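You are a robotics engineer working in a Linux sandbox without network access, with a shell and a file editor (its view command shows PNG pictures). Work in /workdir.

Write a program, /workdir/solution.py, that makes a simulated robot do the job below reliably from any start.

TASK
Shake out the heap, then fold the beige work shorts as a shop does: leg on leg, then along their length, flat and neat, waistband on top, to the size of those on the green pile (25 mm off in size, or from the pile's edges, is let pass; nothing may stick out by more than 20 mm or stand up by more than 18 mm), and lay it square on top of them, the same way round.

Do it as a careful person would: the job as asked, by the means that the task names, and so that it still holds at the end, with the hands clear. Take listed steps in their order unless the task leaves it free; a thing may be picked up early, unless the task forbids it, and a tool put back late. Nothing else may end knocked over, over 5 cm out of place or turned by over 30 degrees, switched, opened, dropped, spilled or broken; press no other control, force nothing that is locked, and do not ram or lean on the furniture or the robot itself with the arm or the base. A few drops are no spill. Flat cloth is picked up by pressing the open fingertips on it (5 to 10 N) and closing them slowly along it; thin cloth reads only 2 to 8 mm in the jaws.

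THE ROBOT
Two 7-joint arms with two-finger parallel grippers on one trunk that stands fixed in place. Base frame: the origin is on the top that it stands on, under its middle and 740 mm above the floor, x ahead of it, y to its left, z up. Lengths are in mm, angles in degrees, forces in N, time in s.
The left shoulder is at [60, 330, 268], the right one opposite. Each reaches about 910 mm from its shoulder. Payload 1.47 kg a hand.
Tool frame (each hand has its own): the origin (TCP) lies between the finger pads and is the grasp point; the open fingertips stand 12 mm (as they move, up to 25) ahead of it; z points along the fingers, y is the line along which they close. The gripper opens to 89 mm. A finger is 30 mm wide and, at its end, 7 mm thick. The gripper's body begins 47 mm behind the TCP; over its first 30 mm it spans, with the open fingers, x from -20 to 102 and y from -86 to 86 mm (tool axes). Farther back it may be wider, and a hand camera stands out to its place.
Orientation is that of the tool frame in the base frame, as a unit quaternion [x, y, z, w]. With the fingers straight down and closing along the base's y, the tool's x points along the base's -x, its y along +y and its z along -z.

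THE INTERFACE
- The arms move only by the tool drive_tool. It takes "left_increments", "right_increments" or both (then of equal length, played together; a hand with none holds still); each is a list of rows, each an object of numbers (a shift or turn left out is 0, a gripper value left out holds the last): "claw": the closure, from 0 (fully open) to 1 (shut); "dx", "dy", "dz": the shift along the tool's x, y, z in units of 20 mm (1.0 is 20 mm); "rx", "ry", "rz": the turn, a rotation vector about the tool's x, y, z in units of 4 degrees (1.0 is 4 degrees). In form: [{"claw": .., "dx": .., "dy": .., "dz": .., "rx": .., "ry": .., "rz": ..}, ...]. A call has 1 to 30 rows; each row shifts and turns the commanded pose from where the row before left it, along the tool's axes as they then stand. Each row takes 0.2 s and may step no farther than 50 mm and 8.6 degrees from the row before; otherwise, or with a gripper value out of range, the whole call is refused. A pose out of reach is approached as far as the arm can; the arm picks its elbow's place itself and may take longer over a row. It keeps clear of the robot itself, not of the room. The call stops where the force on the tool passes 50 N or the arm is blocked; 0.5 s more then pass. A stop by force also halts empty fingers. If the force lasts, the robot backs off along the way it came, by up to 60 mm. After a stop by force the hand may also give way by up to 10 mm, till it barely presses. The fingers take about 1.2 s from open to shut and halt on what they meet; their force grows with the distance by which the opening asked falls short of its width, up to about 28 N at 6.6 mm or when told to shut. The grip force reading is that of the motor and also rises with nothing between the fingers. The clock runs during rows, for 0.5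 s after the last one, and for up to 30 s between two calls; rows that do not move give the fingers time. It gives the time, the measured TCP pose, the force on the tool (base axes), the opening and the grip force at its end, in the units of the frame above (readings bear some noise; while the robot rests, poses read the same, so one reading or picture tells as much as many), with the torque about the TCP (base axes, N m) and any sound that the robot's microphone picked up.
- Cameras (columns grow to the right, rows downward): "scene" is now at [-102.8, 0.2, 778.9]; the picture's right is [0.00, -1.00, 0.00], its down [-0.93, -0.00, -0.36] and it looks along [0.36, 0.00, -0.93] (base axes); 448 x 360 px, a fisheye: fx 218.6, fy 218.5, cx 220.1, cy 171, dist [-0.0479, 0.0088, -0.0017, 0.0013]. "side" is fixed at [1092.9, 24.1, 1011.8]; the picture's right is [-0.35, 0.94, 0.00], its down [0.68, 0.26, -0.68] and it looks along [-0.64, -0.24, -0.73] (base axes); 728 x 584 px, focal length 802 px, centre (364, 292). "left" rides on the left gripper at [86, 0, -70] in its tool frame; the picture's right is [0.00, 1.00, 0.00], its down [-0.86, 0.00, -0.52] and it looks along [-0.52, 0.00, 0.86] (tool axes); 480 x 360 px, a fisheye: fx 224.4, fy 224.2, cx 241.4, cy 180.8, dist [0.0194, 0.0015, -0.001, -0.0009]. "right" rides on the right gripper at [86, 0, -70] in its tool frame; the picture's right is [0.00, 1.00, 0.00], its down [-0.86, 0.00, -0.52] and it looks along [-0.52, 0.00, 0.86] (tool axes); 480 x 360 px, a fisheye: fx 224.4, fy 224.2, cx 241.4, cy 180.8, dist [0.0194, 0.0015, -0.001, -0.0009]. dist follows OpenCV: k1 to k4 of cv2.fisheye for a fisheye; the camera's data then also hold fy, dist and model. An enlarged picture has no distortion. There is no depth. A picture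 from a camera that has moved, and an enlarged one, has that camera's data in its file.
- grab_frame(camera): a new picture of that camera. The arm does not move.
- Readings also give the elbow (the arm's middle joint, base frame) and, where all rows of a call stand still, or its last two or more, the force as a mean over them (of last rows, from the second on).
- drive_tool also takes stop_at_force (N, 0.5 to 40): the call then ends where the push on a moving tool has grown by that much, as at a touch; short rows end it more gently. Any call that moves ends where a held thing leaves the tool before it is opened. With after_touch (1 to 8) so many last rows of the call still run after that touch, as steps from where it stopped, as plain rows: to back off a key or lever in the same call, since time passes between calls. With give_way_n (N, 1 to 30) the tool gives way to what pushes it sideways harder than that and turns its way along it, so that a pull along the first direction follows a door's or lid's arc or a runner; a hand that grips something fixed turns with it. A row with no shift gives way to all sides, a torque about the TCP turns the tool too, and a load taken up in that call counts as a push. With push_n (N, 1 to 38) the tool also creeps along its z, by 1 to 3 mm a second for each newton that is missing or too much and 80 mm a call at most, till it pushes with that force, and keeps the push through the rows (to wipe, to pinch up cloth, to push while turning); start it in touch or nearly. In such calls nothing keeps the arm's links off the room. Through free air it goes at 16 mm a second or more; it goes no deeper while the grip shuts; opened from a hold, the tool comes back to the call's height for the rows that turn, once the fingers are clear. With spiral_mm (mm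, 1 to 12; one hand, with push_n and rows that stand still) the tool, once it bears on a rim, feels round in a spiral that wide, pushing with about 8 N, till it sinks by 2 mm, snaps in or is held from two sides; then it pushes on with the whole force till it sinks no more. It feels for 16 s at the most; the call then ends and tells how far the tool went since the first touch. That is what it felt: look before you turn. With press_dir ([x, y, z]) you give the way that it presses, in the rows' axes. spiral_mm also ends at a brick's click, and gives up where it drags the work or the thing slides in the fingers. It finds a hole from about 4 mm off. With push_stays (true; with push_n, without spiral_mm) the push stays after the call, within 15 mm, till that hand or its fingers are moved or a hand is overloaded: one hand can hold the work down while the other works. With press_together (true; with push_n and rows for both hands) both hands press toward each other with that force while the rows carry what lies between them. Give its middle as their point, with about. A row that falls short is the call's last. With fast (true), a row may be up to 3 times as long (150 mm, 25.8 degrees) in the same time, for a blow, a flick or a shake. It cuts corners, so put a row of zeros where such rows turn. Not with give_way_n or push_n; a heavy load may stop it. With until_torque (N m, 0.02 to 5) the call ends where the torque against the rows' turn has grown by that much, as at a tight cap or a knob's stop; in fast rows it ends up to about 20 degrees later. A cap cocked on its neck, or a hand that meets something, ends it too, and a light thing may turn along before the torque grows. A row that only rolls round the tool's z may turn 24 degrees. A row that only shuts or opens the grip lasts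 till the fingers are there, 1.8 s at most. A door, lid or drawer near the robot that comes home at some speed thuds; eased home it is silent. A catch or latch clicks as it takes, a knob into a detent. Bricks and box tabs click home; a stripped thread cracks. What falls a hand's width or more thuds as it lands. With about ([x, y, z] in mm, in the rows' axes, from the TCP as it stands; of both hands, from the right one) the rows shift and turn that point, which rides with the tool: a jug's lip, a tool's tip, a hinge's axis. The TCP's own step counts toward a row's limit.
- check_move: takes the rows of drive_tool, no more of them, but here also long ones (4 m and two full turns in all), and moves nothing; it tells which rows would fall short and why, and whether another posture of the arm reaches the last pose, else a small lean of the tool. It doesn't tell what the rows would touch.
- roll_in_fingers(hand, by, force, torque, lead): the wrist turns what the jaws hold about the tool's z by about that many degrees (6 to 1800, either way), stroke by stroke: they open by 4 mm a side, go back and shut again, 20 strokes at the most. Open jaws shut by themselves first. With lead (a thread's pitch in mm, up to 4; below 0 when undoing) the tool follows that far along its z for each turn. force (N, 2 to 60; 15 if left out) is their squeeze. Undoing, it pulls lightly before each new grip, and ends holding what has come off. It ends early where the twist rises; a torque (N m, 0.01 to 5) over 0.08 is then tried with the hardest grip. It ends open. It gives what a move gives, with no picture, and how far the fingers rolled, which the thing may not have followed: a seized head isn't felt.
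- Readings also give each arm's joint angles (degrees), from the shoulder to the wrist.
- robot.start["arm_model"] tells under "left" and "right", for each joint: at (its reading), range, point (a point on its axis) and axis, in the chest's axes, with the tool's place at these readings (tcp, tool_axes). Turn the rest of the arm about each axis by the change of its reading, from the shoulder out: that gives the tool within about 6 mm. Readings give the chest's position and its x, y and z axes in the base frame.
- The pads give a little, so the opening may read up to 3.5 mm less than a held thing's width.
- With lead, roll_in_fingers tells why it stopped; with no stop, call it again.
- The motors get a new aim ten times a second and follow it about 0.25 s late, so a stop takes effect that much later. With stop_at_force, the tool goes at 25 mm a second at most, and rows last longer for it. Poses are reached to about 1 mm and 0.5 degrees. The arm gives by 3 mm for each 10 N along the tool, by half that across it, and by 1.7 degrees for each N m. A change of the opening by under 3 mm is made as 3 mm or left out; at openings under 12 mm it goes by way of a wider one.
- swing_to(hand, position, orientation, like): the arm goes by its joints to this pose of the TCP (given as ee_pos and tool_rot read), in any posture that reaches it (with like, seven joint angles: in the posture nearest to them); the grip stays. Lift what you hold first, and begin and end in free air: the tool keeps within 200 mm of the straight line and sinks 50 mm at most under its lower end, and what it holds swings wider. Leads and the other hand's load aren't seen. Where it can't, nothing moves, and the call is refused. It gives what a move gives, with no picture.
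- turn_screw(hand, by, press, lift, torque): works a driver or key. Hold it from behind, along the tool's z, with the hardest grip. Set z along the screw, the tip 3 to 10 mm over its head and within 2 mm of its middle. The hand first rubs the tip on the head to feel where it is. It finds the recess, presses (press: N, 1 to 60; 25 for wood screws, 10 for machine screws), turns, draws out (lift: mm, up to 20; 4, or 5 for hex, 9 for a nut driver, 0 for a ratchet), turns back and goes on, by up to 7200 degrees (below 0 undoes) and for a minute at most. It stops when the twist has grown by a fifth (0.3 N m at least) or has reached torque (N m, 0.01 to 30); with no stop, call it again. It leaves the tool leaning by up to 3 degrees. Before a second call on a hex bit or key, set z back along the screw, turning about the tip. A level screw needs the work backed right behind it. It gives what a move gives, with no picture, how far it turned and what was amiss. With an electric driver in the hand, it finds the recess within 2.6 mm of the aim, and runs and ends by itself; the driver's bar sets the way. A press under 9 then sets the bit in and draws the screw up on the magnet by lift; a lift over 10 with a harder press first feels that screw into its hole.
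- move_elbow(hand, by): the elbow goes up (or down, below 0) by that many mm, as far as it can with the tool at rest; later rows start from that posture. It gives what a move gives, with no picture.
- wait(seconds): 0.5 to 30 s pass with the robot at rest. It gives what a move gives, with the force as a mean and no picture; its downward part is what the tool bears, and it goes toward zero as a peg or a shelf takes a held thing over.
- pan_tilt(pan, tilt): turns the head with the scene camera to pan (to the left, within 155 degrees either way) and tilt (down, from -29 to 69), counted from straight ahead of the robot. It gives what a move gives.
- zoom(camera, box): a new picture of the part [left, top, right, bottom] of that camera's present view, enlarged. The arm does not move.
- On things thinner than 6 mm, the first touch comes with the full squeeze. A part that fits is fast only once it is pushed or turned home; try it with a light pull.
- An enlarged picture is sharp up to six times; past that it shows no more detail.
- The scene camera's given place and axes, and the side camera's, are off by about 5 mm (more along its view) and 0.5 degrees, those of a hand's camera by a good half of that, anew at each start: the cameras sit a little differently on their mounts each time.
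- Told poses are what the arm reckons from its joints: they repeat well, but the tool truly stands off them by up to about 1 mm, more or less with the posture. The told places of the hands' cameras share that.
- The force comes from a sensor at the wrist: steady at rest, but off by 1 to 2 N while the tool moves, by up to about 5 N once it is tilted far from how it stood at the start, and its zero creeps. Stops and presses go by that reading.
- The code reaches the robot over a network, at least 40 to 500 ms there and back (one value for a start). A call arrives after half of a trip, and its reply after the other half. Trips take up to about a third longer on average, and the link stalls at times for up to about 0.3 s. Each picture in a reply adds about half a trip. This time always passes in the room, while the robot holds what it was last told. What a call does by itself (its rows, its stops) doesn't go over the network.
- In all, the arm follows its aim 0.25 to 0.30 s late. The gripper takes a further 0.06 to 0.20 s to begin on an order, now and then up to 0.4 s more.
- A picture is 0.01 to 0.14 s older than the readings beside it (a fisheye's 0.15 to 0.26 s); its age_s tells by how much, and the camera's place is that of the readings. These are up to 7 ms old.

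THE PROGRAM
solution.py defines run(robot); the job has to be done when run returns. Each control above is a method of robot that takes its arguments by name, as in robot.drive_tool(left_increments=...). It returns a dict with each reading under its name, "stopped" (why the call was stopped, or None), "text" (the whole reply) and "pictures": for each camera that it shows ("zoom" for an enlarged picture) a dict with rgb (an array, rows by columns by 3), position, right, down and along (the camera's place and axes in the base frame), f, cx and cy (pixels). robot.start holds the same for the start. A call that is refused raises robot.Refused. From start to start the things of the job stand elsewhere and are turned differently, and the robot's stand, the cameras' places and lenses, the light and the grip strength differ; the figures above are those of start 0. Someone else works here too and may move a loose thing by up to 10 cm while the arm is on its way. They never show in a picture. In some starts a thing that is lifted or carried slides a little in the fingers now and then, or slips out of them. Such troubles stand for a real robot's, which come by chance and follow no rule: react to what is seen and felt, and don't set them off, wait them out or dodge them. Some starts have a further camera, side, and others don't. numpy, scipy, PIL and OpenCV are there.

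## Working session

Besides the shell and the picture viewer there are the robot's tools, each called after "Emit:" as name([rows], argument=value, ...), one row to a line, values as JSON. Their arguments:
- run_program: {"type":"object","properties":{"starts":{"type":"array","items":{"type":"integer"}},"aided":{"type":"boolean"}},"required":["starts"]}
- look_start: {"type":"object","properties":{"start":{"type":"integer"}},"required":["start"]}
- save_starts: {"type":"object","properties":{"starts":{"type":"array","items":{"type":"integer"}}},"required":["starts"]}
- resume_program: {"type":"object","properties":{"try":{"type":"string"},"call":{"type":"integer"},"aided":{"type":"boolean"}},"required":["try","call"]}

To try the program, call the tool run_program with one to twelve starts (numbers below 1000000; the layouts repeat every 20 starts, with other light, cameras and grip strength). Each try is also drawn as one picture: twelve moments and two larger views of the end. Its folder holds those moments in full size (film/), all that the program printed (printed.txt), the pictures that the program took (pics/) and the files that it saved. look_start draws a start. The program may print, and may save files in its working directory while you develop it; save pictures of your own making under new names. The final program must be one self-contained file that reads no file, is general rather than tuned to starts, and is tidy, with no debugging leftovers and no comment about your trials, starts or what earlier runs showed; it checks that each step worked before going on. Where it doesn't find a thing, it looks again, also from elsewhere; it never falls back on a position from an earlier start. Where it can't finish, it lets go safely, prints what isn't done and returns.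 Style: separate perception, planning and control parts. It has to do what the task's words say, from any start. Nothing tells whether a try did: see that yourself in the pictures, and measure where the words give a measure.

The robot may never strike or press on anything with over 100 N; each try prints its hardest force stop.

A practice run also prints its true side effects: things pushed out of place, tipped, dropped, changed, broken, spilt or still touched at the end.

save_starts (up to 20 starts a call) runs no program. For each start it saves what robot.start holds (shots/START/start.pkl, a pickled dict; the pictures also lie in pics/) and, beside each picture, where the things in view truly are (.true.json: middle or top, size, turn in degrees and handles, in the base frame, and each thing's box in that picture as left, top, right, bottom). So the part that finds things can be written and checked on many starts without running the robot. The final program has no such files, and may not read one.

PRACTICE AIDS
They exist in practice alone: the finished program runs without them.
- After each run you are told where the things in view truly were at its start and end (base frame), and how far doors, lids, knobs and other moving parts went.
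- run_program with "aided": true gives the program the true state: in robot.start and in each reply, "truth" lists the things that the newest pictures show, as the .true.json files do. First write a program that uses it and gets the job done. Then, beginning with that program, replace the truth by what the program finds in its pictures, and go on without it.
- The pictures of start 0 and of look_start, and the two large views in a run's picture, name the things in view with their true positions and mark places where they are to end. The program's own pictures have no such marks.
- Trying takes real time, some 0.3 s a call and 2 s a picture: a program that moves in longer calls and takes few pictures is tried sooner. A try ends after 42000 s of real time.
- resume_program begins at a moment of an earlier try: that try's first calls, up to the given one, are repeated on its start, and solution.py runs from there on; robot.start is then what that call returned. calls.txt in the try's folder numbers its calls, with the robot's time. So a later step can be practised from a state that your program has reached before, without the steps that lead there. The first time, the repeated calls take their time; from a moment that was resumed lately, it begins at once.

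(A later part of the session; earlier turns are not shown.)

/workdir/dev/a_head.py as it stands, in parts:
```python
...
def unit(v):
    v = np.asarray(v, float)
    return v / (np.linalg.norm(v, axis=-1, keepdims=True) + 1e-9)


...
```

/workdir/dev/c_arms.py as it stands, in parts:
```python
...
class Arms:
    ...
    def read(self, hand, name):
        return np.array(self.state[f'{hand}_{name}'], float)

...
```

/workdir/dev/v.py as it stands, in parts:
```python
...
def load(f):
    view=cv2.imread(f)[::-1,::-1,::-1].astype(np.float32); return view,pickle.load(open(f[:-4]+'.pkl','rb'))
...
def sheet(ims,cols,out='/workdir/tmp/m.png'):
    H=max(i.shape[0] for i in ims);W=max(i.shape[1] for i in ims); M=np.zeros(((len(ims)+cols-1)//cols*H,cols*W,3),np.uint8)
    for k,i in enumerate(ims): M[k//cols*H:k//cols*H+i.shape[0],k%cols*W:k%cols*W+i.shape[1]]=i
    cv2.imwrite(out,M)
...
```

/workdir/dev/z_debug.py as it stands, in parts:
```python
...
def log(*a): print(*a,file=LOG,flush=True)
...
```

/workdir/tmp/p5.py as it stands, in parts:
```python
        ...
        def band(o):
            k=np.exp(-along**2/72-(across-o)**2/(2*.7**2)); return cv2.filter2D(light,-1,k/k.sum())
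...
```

View /workdir/tmp/m.png

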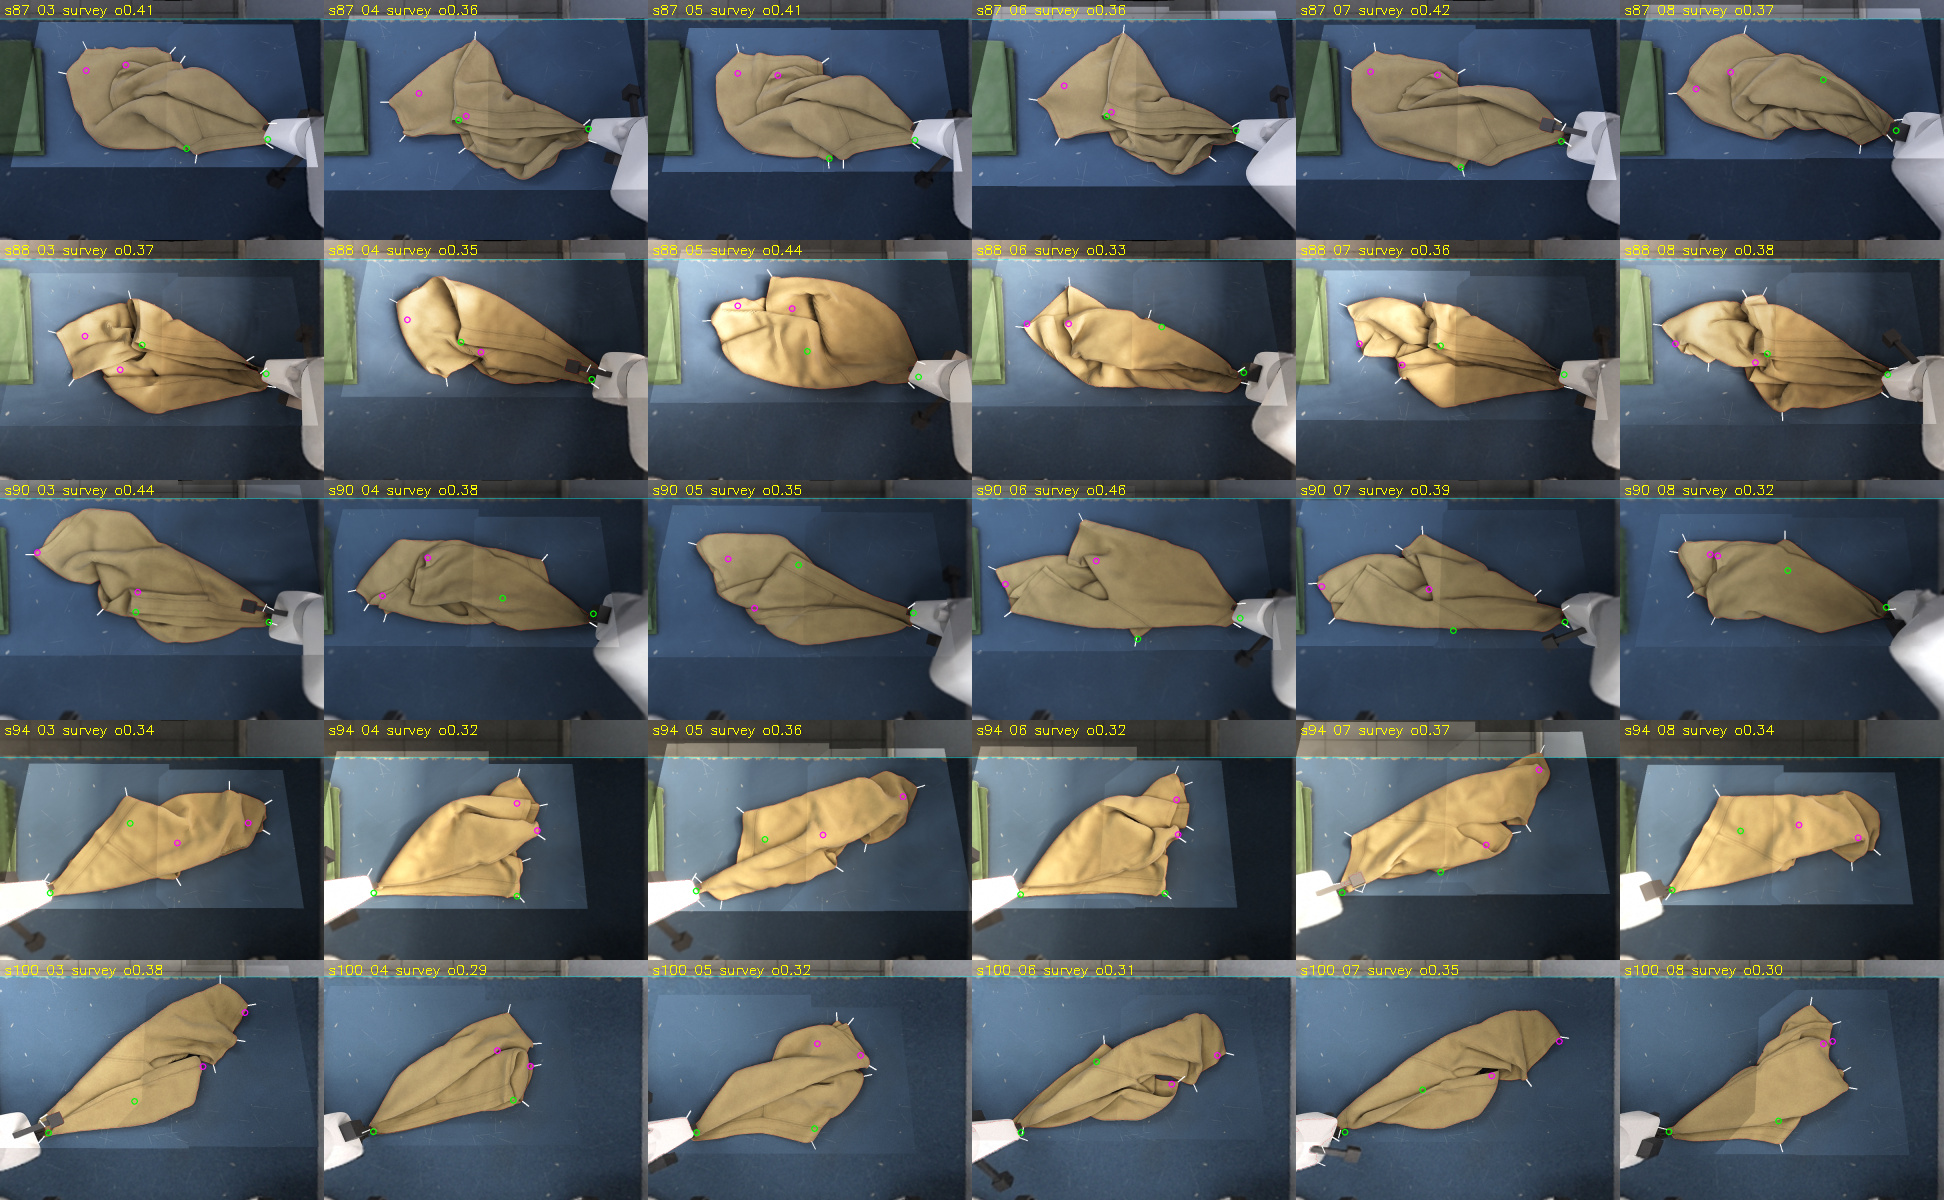

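```bash
cd /workdir; cat > tmp/t_hang.py <<'E'
import re,glob,ast,numpy as np
for f in sorted(glob.glob('runs/036_start*/log.txt')):
    L=open(f).read().split('\n'); print('==',f)
    for i,l in enumerate(L):
        if l.startswith('HANG') and 'own' in L[i+1]:
            p=np.array(re.search(r'\[(.*)\]',l).group(1).split(),float); own=np.array(ast.literal_eval(re.search(r'own (\[\[.*?\]\])',L[i+1]).group(1)),float)
            k=2 if own[2,2]<own[3,2] else 3; d=own[k]-own[5-k]; hems=own[:2]-own[5-k]
            j=next((j for j in range(i,len(L)) if L[j].startswith('VIEW')),None); res=''
            if j and 'own' in L[j+1]:
                o=np.array(ast.literal_eval(re.search(r'own (\[\[.*?\]\])',L[j+1]).group(1)),float); e=o[k]-o[5-k]; ax=o[:2,:2].mean(0)-o[5-k,:2]; ax/=np.linalg.norm(ax)
                side=np.array([-ax[1],ax[0]]); side*=-np.sign(side[0])
                res='laid r %.0f near %.0f z %.0f %s'%(np.linalg.norm(e[:2]),e[:2]@side,o[k,2],re.findall(r'[AB]\[.*?\] w\d+ a\d+',L[j]))
            print(l.split()[1:3],'yaw %.0f'%p[3],'A: out %.0f dir %.0f down %.0f'%(np.hypot(*d[:2]),np.degrees(np.arctan2(d[1],d[0])),-d[2]),'hems',hems.astype(int).tolist(),res)
E
python3 tmp/t_hang.py; ls runs/036_start94/pics | grep -n side; ls runs/036_start87/pics | grep side | head -20; ls runs/036_start88/pics | grep side | head
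```

```text
== runs/036_start100/log.txt
['right', '0'] yaw 166 A: out 80 dir 157 down 345 hems [[28, -88, -440], [-12, 94, -642]] laid r 359 near 180 z 10 ['A[294  15] w25 a99']
['left', '90'] yaw -64 A: out 136 dir 95 down 344 hems [[68, -40, -672], [-25, -66, -471]] laid r 229 near 31 z 2 []
['left', '270'] yaw 108 A: out 147 dir -11 down 304 hems [[-44, -73, -650], [8, 30, -468]] laid r 359 near 92 z 62 ['B[ 367 -166] w17 a122']
['left', '180'] yaw 25 A: out 126 dir -176 down 337 hems [[30, 28, -663], [78, 10, -466]] laid r 295 near 140 z 2 []
['left', '0'] yaw -155 A: out 145 dir -7 down 314 hems [[8, -52, -657], [-36, -50, -462]] laid r 259 near -102 z 2 []
['left', '45'] yaw -109 A: out 142 dir 54 down 332 hems [[14, -93, -662], [-29, 21, -475]] laid r 221 near -25 z 2 []
['left', '225'] yaw 71 A: out 142 dir -115 down 319 hems [[-21, 41, -655], [61, -23, -467]] laid r 275 near 111 z 2 []
== runs/036_start104/log.txt
['right', '0'] yaw 166 A: out 61 dir 174 down 343 hems [[74, -85, -423], [-43, 54, -633]] laid r 309 near 119 z 6 ['A[330 -38] w1 a105']
['left', '270'] yaw 108 A: out 154 dir -67 down 331 hems [[-38, 37, -673], [30, 7, -478]] laid r 371 near -93 z 33 ['B[543 -64] w50 a96']
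['left', '180'] yaw 26 A: out 113 dir -105 down 352 hems [[41, 41, -677], [54, 1, -472]] 
== runs/036_start80/log.txt
['right', '0'] yaw 167 A: out 66 dir 153 down 347 hems [[31, -91, -433], [-20, 77, -640]] laid r 291 near 103 z 5 ['A[348 -57] w2 a110']
['left', '0'] yaw -154 A: out 132 dir -51 down 322 hems [[13, -12, -435], [26, 106, -644]] laid r 333 near 142 z 1 []
['right', '0'] yaw 167 A: out 21 dir -35 down 323 hems [[73, -45, -345], [85, 58, -570]] laid r 293 near 51 z 8 ['A[404 -40] w1 a177']
['left', '0'] yaw -155 A: out 70 dir -54 down 350 hems [[82, -3, -358], [61, 132, -587]] laid r 344 near 90 z 20 []
== runs/036_start84/log.txt
['right', '0'] yaw 166 A: out 56 dir 156 down 345 hems [[71, -84, -423], [-20, 71, -628]] laid r 290 near 110 z 6 ['A[335 -59] w13 a108']
== runs/036_start85/log.txt
['right', '0'] yaw 166 A: out 56 dir 163 down 345 hems [[79, -94, -420], [-33, 54, -630]] laid r 293 near 141 z 9 ['A[313 -69] w27 a106']
['left', '0'] yaw -154 A: out 135 dir -84 down 318 hems [[100, 4, -444], [66, 98, -641]] laid r 300 near 65 z 75 []
== runs/036_start86/log.txt
['right', '0'] yaw 164 A: out 66 dir 134 down 345 hems [[46, -97, -426], [-35, 62, -633]] laid r 300 near 156 z 8 ['A[299 -55] w21 a96']
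== runs/036_start87/log.txt
['right', '0'] yaw 164 A: out 82 dir 148 down 343 hems [[15, -100, -433], [-22, 58, -642]] laid r 241 near 125 z 9 ['A[ 310 -114] w18 a97']
['right', '0'] yaw 163 A: out 83 dir -136 down 331 hems [[101, 16, -441], [46, 10, -646]] laid r 204 near 103 z 3 []
['right', '180'] yaw -17 A: out 98 dir 59 down 310 hems [[-87, 7, -450], [-32, -46, -642]] laid r 326 near 31 z 60 []
['right', '0'] yaw 163 A: out 79 dir -153 down 331 hems [[68, -41, -446], [36, 2, -642]] laid r 219 near 125 z 8 ['A[ 320 -120] w19 a112']
['right', '180'] yaw -17 A: out 91 dir 52 down 314 hems [[-77, 25, -451], [-35, -40, -640]] laid r 325 near 32 z 54 []
['right', '90'] yaw 74 A: out 94 dir -113 down 310 hems [[72, -20, -451], [14, 32, -638]] laid r 259 near 159 z 9 ['A[299 -85] w12 a111']
['right', '270'] yaw -107 A: out 82 dir -50 down 333 hems [[35, 68, -449], [-36, 48, -647]] laid r 222 near -74 z 2 []
== runs/036_start88/log.txt
['right', '0'] yaw 164 A: out 70 dir -176 down 339 hems [[79, -63, -424], [-66, 30, -628]] laid r 275 near 113 z 8 ['A[333 -73] w19 a104']
['right', '180'] yaw -16 A: out 101 dir 43 down 319 hems [[-70, 47, -450], [-55, -42, -654]] laid r 318 near -32 z 78 []
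['right', '90'] yaw 74 A: out 69 dir -178 down 326 hems [[48, -69, -448], [11, -33, -646]] laid r 340 near 3 z 37 []
['right', '0'] yaw 165 A: out 44 dir -128 down 349 hems [[87, -32, -429], [37, -21, -642]] laid r 285 near 57 z 1 []
['right', '270'] yaw -106 A: out 64 dir -80 down 336 hems [[75, 51, -430], [24, 64, -635]] laid r 235 near -61 z 4 []
['right', '180'] yaw -16 A: out 100 dir 50 down 320 hems [[-77, 37, -460], [-57, -4, -645]] laid r 317 near -38 z 84 []
['right', '135'] yaw 30 A: out 93 dir 71 down 319 hems [[-57, -54, -459], [-65, 11, -648]] laid r 305 near -15 z 69 []
== runs/036_start90/log.txt
['right', '0'] yaw 166 A: out 85 dir -177 down 340 hems [[68, -75, -427], [-43, 19, -633]] laid r 291 near 103 z 5 ['A[359 -50] w2 a108']
['right', '90'] yaw 76 A: out 92 dir 92 down 317 hems [[9, -77, -447], [17, 53, -643]] laid r 334 near 64 z 67 []
['right', '270'] yaw -104 A: out 67 dir -130 down 344 hems [[59, 57, -443], [-81, -46, -650]] laid r 230 near 6 z 2 []
['right', '180'] yaw -14 A: out 69 dir -44 down 329 hems [[-54, 54, -452], [36, -57, -653]] laid r 311 near -70 z 12 []
['right', '0'] yaw 166 A: out 70 dir 122 down 339 hems [[63, -33, -444], [-36, 72, -643]] laid r 261 near 110 z 14 ['A[325 -81] w48 a104']
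['right', '45'] yaw 121 A: out 74 dir 99 down 324 hems [[-40, -16, -450], [3, 99, -643]] laid r 280 near 70 z 10 ['A[344 -63] w49 a157']
['right', '225'] yaw -59 A: out 68 dir -103 down 332 hems [[48, 5, -447], [-28, -79, -651]] laid r 263 near -17 z 4 []
== runs/036_start93/log.txt
['right', '0'] yaw 165 A: out 96 dir 130 down 341 hems [[6, -68, -439], [-38, 75, -641]] laid r 289 near 122 z 6 ['A[345 -51] w8 a107']
== runs/036_start94/log.txt
['right', '0'] yaw 167 A: out 69 dir 163 down 345 hems [[78, -72, -430], [-45, 42, -638]] laid r 280 near 129 z 2 ['A[313 -67] w20 a105']
['left', '0'] yaw -155 A: out 96 dir 107 down 338 hems [[17, -89, -653], [-58, 39, -463]] laid r 265 near -94 z 2 []
['left', '180'] yaw 24 A: out 106 dir -11 down 339 hems [[-51, 70, -656], [71, -12, -457]] laid r 358 near 166 z 22 ['B[ 279 -156] w16 a97']
['left', '0'] yaw -156 A: out 150 dir 81 down 327 hems [[55, -73, -658], [-44, 27, -476]] laid r 215 near -47 z 1 []
['left', '180'] yaw 24 A: out 114 dir -40 down 335 hems [[3, 65, -661], [48, -58, -460]] laid r 361 near 157 z 20 ['B[ 288 -152] w28 a105']
['left', '90'] yaw -65 A: out 123 dir -115 down 337 hems [[70, 7, -665], [-39, -42, -472]] laid r 251 near 64 z 1 []
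['left', '270'] yaw 108 A: out 84 dir 172 down 343 hems [[54, -63, -668], [-13, 38, -476]] laid r 226 near -78 z 1 []
== runs/036_start96/log.txt
['right', '0'] yaw 166 A: out 74 dir 165 down 342 hems [[68, -69, -427], [-53, 32, -633]] laid r 275 near 95 z 5 ['A[362 -71] w3 a110']
['left', '180'] yaw 26 A: out 153 dir -99 down 329 hems [[-52, 14, -675], [-10, 61, -478]] 
7:000_side.json
8:000_side.png
39:040_side.json
40:040_side.png
59:082_side.json
60:082_side.png
79:105_side.json
80:105_side.png
101:128_side.json
102:128_side.png
121:149_side.json
122:149_side.png
143:172_side.json
144:172_side.png
159:192_side.json
160:192_side.png
000_side.json
000_side.png
039_side.json
039_side.png
082_side.json
082_side.png
105_side.json
105_side.png
127_side.json
127_side.png
148_side.json
148_side.png
169_side.json
169_side.png
191_side.json
191_side.png
000_side.json
000_side.png
042_side.json
042_side.png
086_side.json
086_side.png
107_side.json
107_side.png
128_side.json
128_side.png
```

```bash
cd /workdir; cat > tmp/t_hang2.py <<'E'
import sys,json,glob,cv2,numpy as np
exec(open('/workdir/dev/v.py').read().split("if __name__")[0])
ims=[]
for s in (87,94):
  fs=sorted(glob.glob('runs/036_start%d/pics/*_side.png'%s))[1:6]
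  for kind in (0,1):
    for f in fs:
        n=int(f.split('/')[-1][:3])
        g=f if kind==0 else [k for k in glob.glob('runs/036_start%d/pics/%03d_zoom.png'%(s,n-1))][0]
        im=cv2.imread(g); 
        if kind==0: im=im[60:500,150:550]
        ims.append(cv2.resize(im,(380,int(380*im.shape[0]/im.shape[1])))[:330])
sheet(ims,5)
E
python3 tmp/t_hang2.py
```

```text
Traceback (most recent call last):
  File "/workdir/tmp/t_hang2.py", line 9, in <module>
    g=f if kind==0 else [k for k in glob.glob('runs/036_start%d/pics/%03d_zoom.png'%(s,n-1))][0]
                        ~~~~~~~~~~~~~~~~~~~~~~~~~~~~~~~~~~~~~~~~~~~~~~~~~~~~~~~~~~~~~~~~~~~~~^^^
IndexError: list index out of range
```

View /workdir/tmp/m.png

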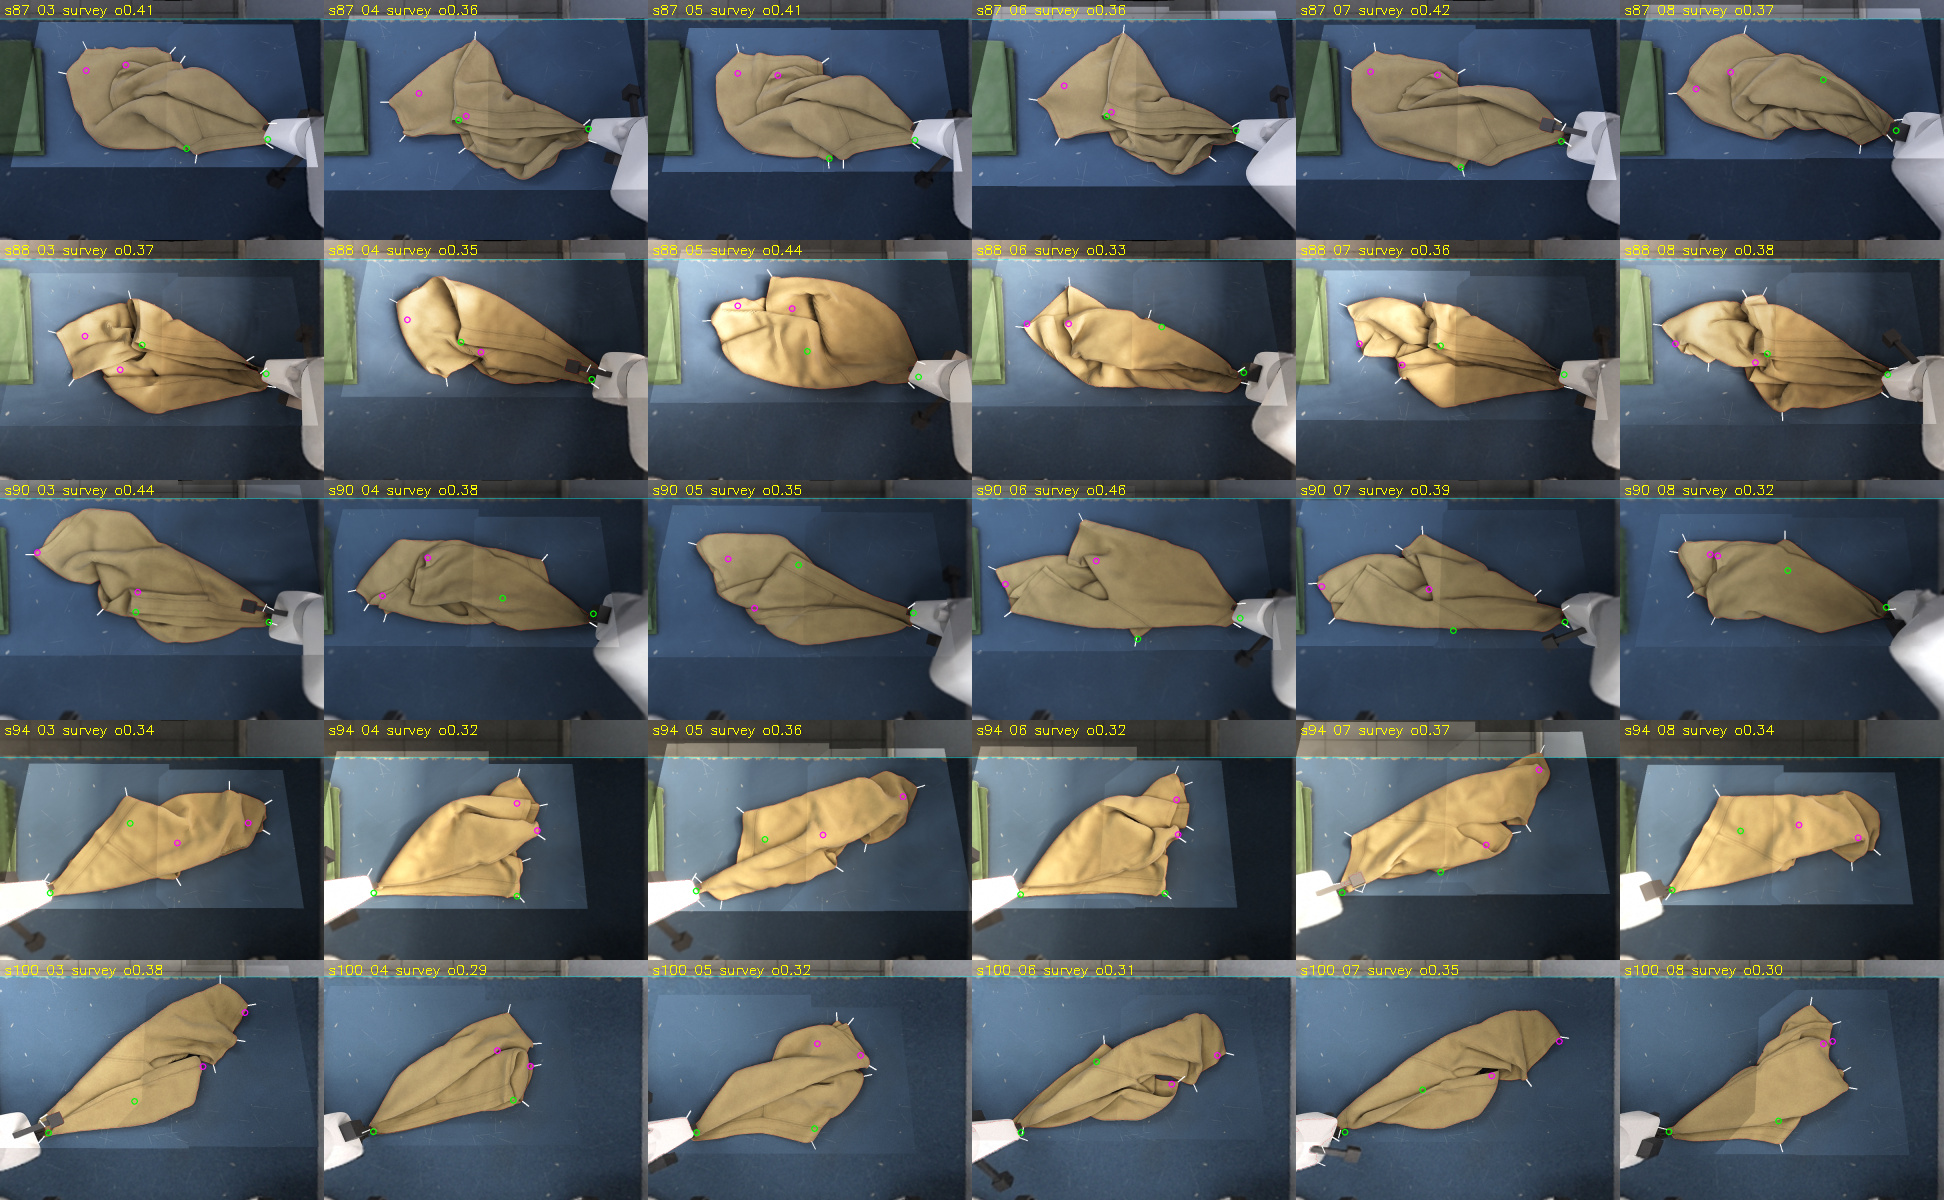

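```bash
cd /workdir; cat > tmp/t_hang2.py <<'E'
import sys,json,glob,cv2,numpy as np
exec(open('/workdir/dev/v.py').read().split("if __name__")[0])
ims=[]
for s in (87,94):
  fs=sorted(glob.glob('runs/036_start%d/pics/*_side.png'%s))[1:6]; al=sorted(glob.glob('runs/036_start%d/pics/*.png'%s))
  for kind in (0,1):
    for f in fs:
        g=f if kind==0 else al[al.index(f)-1]
        im=cv2.imread(g); 
        if kind==0: im=im[60:500,150:550]
        ims.append(cv2.resize(im,(380,int(380*im.shape[0]/im.shape[1])))[:330])
sheet(ims,5)
E
python3 tmp/t_hang2.py
```

```text
(no output)
```

View /workdir/tmp/m.png

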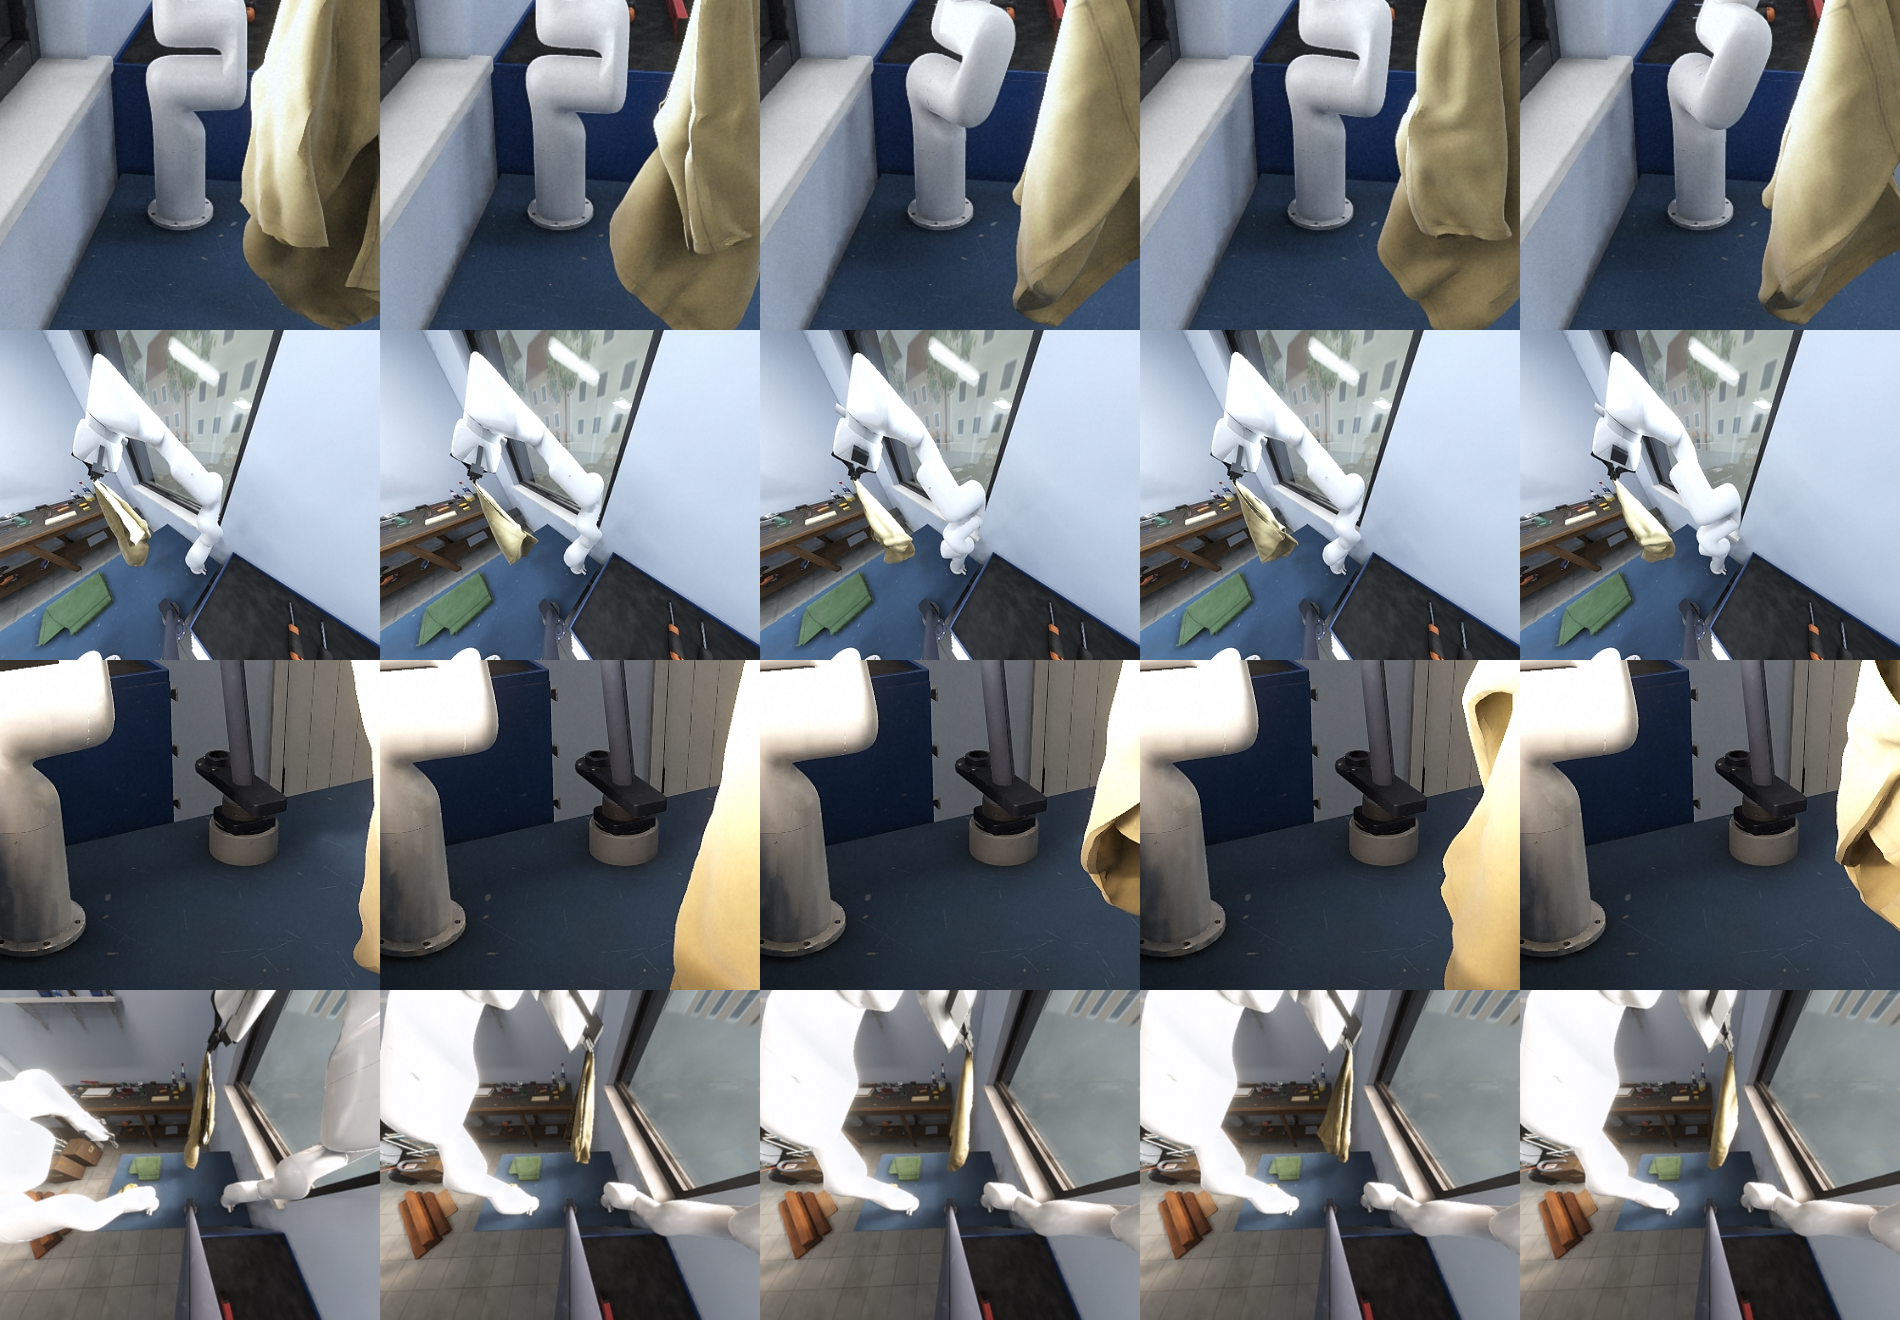

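```bash
cd /workdir; cat > tmp/t_sure.py <<'E'
import glob,pickle,numpy as np,re
rows=[]
for f in sorted(glob.glob('runs/03[3-6]*/view*.pkl')):
    i=pickle.load(open(f,'rb'))
    if not i or i.get('V')!='survey' or not i['t'] or f.endswith('01.pkl') or i['t']['lies_open']>.55: continue
    own=np.array(i['t']['own_corners'],float)
    for c in i['corners']:
        if 'stitches' not in c: continue
        d=np.linalg.norm(own[2:,:2]-c['tip'],axis=1).min(); dh=np.linalg.norm(own[:2,:2]-c['tip'],axis=1).min()
        rows.append((c['stitches'],c['angle'],d,dh,int(f.split('view')[1][:2])))
R=np.array(rows); print(len(R))
for name,m in (('later views',R[:,4]>3),):
  print(name,'true(<26) / near(<70) / all')
  for w0,w1 in ((0,5),(5,10),(10,15),(15,22),(22,30),(30,40),(40,99)):
    print('w%2d-%2d'%(w0,w1),*['%13s'%('%d/%d/%d'%((R[k,2]<26).sum(),(R[k,2]<70).sum(),k.sum())) for a0,a1 in ((0,75),(75,90),(90,100),(100,108),(108,116),(116,125),(125,180)) for k in [m&(R[:,0]>=w0)&(R[:,0]<w1)&(R[:,1]>=a0)&(R[:,1]<a1)]])
print('       ',*['%13s'%s for s in '<75 75-90 90-100 100-108 108-116 116-125 >125'.split()])
E
python3 tmp/t_sure.py
```

```text
1887
later views true(<26) / near(<70) / all
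w 0- 5        4/7/46      3/10/112       2/9/186      4/17/140       1/7/115      3/14/137      4/25/256
w 5-10         0/1/6        3/5/22        2/3/18        3/7/25        1/2/24        0/4/21       3/12/49
w10-15         1/1/3         2/3/6         2/3/8         1/5/9        5/7/13        2/5/13        1/6/17
w15-22         0/0/0         4/5/8        5/8/11       7/11/16        5/5/11       7/11/18        3/3/11
w22-30         0/0/0         0/1/5         3/4/8         6/6/7         2/3/5         1/7/8         1/1/9
w30-40         0/0/0         0/0/1         6/7/9        5/7/10         3/4/6        5/5/11        2/6/13
w40-99         0/0/0         1/2/3         1/1/1         2/2/4         1/4/7         1/4/6         2/4/4
                  <75         75-90        90-100       100-108       108-116       116-125          >125
```

```bash
cd /workdir; cat tmp/t_far2.py; cat > tmp/t_band.py <<'E'
import glob,pickle,numpy as np,re
exec(open('/workdir/dev/a_head.py').read())
for f in sorted(glob.glob('runs/03[4-6]*/view*.pkl')):
    i=pickle.load(open(f,'rb'))
    if not i or i.get('V')!='survey' or not i['t'] or f.endswith('01.pkl') or i['t']['lies_open']>.55: continue
    own=np.array(i['t']['own_corners'],float); neck=np.array(i['t']['neck'])
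    for c in i['corners']:
        d=np.linalg.norm(own[2:,:2]-c['tip'],axis=1)
        if d.min()<26 and c['angle']<125 and int(f[-6:-4])<9:
            o=own[3-d.argmin(),:2]
            print('%s w%2.0f a%3.0f band.other %+.2f band.neck %+.2f'%(f[5:-4],c['stitches'],c['angle'],c['band']@unit(o-c['tip']),c['band']@unit(neck[:2]-c['tip'])))
E
python3 tmp/t_band.py | awk '{print}' | sort -k2,2 | awk '{printf "%s%s", $0, (NR%2?"   |  ":"\n")}' | sed 's/band.other//g; s/band.neck//g; s/_start/ s/g; s/\/view/ v/g' | head -90
```

```text
import re,glob,pickle,numpy as np,sys
exec(open('/workdir/dev/v.py').read().split("if __name__")[0])
np.set_printoptions(precision=0,suppress=True,linewidth=220)
out=[]
for R in sorted(glob.glob('runs/0[23]*_start*')):
    try: L=open(R+'/log.txt').read().split('\n')
    except: continue
    last=None; trail=None
    for l in L:
        if l.startswith('t='): last=l
        if l.startswith('trail'): trail=l
        m=re.match(r'VIEW (\d+) survey',l)
        if m and last:
            hs=re.findall(r'([LR])(\[[^\]]*\]) F\[[^\]]*\] w([\d.]+) g(\d+)',last)
            hold=[(h,np.array(eval(p),float)) for h,p,w,g in hs if .6<float(w)<15 and int(g)>10]
            f=R+'/view%02d.png'%int(m.group(1))
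            try: i=pickle.load(open(f[:-3]+'pkl','rb'))
            except: continue
            if len(hold)==1 and i and i.get('t') and 'corners' in i: out.append((f,hold[0][0],hold[0][1],trail,i['corners'],np.array(i['t']['own_corners'])[:,:2]))
pickle.dump(out,open('tmp/trails.pkl','wb')); print(len(out))
for f,h,p,tr,cs,own in out:
    d=np.linalg.norm(own-p[:2],axis=1); k=d.argmin()
    if not(k>1 and d[k]<40): continue
    s=''
    for c in cs:
        o=c['tip']-p[:2]; r=np.linalg.norm(o); side=1 if h=='R' else -1
        a=side*near_angle(bearing(c['inward'])-bearing(-o),0)
        e=np.linalg.norm(own-c['tip'],axis=1); lab='hhAB'[e.argmin()] if e.min()<26 else '-'
        if r<460 and a>0: s+=' | %s r%.0f i%.0f w%.0f a%.0f'%(lab,r,a,c['stitches'],c['angle'])
    print(f[5:-4].replace('start','s').replace('/view',' '),h,'%4.0f'%p[3],s)
034 s40 v02 w 2 a121  +0.15  +0.19   |  034 s43 v02 w 0 a124  +0.85  -0.27
034 s44 v02 w 2 a115  +0.35  -0.34   |  034 s45 v03 w 7 a 91  -0.21  -0.94
034 s45 v07 w 9 a 89  +0.37  +0.71   |  034 s48 v07 w 9 a 85  -0.07  +0.41
034 s49 v02 w 1 a123  -0.84  +0.28   |  034 s49 v03 w 1 a107  -0.61  -0.53
034 s51 v07 w 2 a101  +0.15  +0.30   |  034 s52 v02 w 0 a124  -0.85  +0.34
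034 s52 v08 w 3 a 89  -0.76  -0.50   |  034 s57 v02 w 0 a123  -0.83  +0.30
034 s57 v02 w 7 a116  +1.00  +0.78   |  034 s58 v04 w 6 a111  +0.72  +0.64
035 s60 v02 w 2 a106  +0.84  +0.61   |  035 s62 v02 w 0 a123  +0.88  -0.24
035 s62 v03 w 1 a 92  -0.25  +0.24   |  035 s62 v04 w 0 a105  -0.19  +0.56
035 s65 v04 w 6 a106  -0.61  -0.55   |  035 s66 v08 w 7 a 88  +0.69  +0.67
035 s67 v03 w 1 a 57  -0.26  -0.23   |  035 s67 v04 w 4 a 73  +0.95  +0.98
035 s68 v02 w 3 a 83  -0.85  -0.63   |  035 s68 v03 w 1 a 53  -0.64  +0.86
035 s68 v04 w 3 a103  +0.50  +0.66   |  035 s68 v05 w 1 a117  -0.48  -0.36
035 s68 v05 w 3 a 30  -0.91  -0.94   |  035 s73 v05 w 1 a109  -0.21  +0.63
036 s104 v02 w 1 a105  -0.63  -0.46   |  036 s80 v02 w 2 a110  -0.70  -0.44
036 s90 v02 w 2 a108  -0.69  -0.50   |  036 s93 v02 w 8 a107  +0.54  +0.36
036 s96 v02 w 3 a110  -0.72  -0.56   |  035 s73 v02 w10 a103  +0.67  +0.38
035 s79 v02 w10 a 77  +1.00  +0.85   |  034 s43 v05 w12 a110  -0.11  +0.37
034 s58 v06 w12 a 78  +0.36  +0.57   |  035 s65 v02 w12 a 91  -0.96  +0.28
036 s87 v07 w12 a111  +1.00  +1.00   |  036 s84 v02 w13 a108  +0.87  +0.66
034 s43 v02 w14 a116  +0.99  +0.80   |  034 s45 v06 w14 a 87  +0.41  +0.75
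034 s58 v03 w14 a110  +0.57  +0.46   |  034 s43 v06 w15 a110  -0.12  +0.35
034 s43 v04 w16 a112  +0.63  +0.37   |  034 s49 v02 w16 a 93  +0.96  +0.68
034 s51 v08 w16 a105  -0.24  +0.21   |  034 s52 v02 w16 a117  +1.00  +0.85
035 s64 v02 w16 a104  +0.71  +0.66   |  035 s64 v08 w16 a 89  -0.26  -0.57
035 s68 v02 w16 a 86  -0.91  +0.14   |  036 s94 v04 w16 a 97  +0.72  +0.74
034 s42 v02 w17 a107  +0.97  +0.77   |  035 s62 v02 w17 a104  +0.98  +0.76
035 s67 v02 w17 a 95  +0.73  +0.59   |  035 s67 v06 w17 a 77  -0.00  +0.38
036 s100 v04 w17 a122  +0.77  +0.81   |  034 s49 v06 w18 a123  +0.38  +0.75
034 s58 v02 w18 a112  +0.98  +0.77   |  036 s87 v02 w18 a 97  +0.81  +0.50
034 s42 v07 w19 a108  +0.08  +0.59   |  034 s47 v02 w19 a109  +0.73  +0.72
034 s51 v02 w19 a103  +0.70  +0.47   |  034 s58 v04 w19 a108  +0.59  +0.49
036 s87 v05 w19 a112  +0.99  +0.89   |  036 s88 v02 w19 a104  +0.80  +0.44
035 s71 v02 w20 a106  +0.69  +0.35   |  036 s94 v02 w20 a105  +0.59  +0.28
036 s86 v02 w21 a 96  +0.70  +0.58   |  034 s42 v06 w23 a110  +0.04  +0.54
034 s43 v03 w23 a107  +0.69  +0.43   |  035 s68 v08 w23 a101  +0.37  +0.47
036 s100 v02 w25 a 99  +0.70  +0.66   |  034 s51 v04 w26 a107  +0.78  -0.14
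036 s80 v07 w26 a 98  +0.56  +0.43   |  034 s42 v03 w27 a105  +0.67  +0.39
036 s85 v02 w27 a106  +0.87  +0.61   |  034 s48 v04 w28 a100  +0.85  +0.80
034 s48 v05 w28 a 99  +0.87  +0.81   |  036 s94 v06 w28 a105  +0.64  +0.66
034 s51 v05 w31 a110  +0.76  -0.16   |  034 s40 v03 w32 a114  +0.16  +0.95
035 s72 v07 w32 a 94  +0.12  -0.44   |  035 s79 v03 w33 a105  +0.88  +0.64
034 s52 v07 w34 a118  -0.56  +0.12   |  035 s65 v08 w34 a102  +0.52  +0.58
034 s48 v02 w35 a106  +0.64  +0.35   |  035 s66 v02 w35 a104  +0.53  +0.40
035 s66 v05 w35 a 95  -0.59  +0.20   |  034 s44 v04 w36 a118  -0.18  +0.91
035 s72 v08 w36 a 94  +0.35  -0.53   |  034 s44 v03 w37 a122  -0.34  +0.90
034 s57 v03 w37 a107  +0.71  +0.39   |  034 s44 v08 w38 a120  -0.10  +0.94
034 s49 v07 w39 a 98  +0.64  +0.51   |  035 s71 v06 w43 a108  +0.99  +0.87
036 s90 v06 w48 a104  -0.93  -0.58   |  036 s104 v03 w50 a 96  +0.83  +0.80
```

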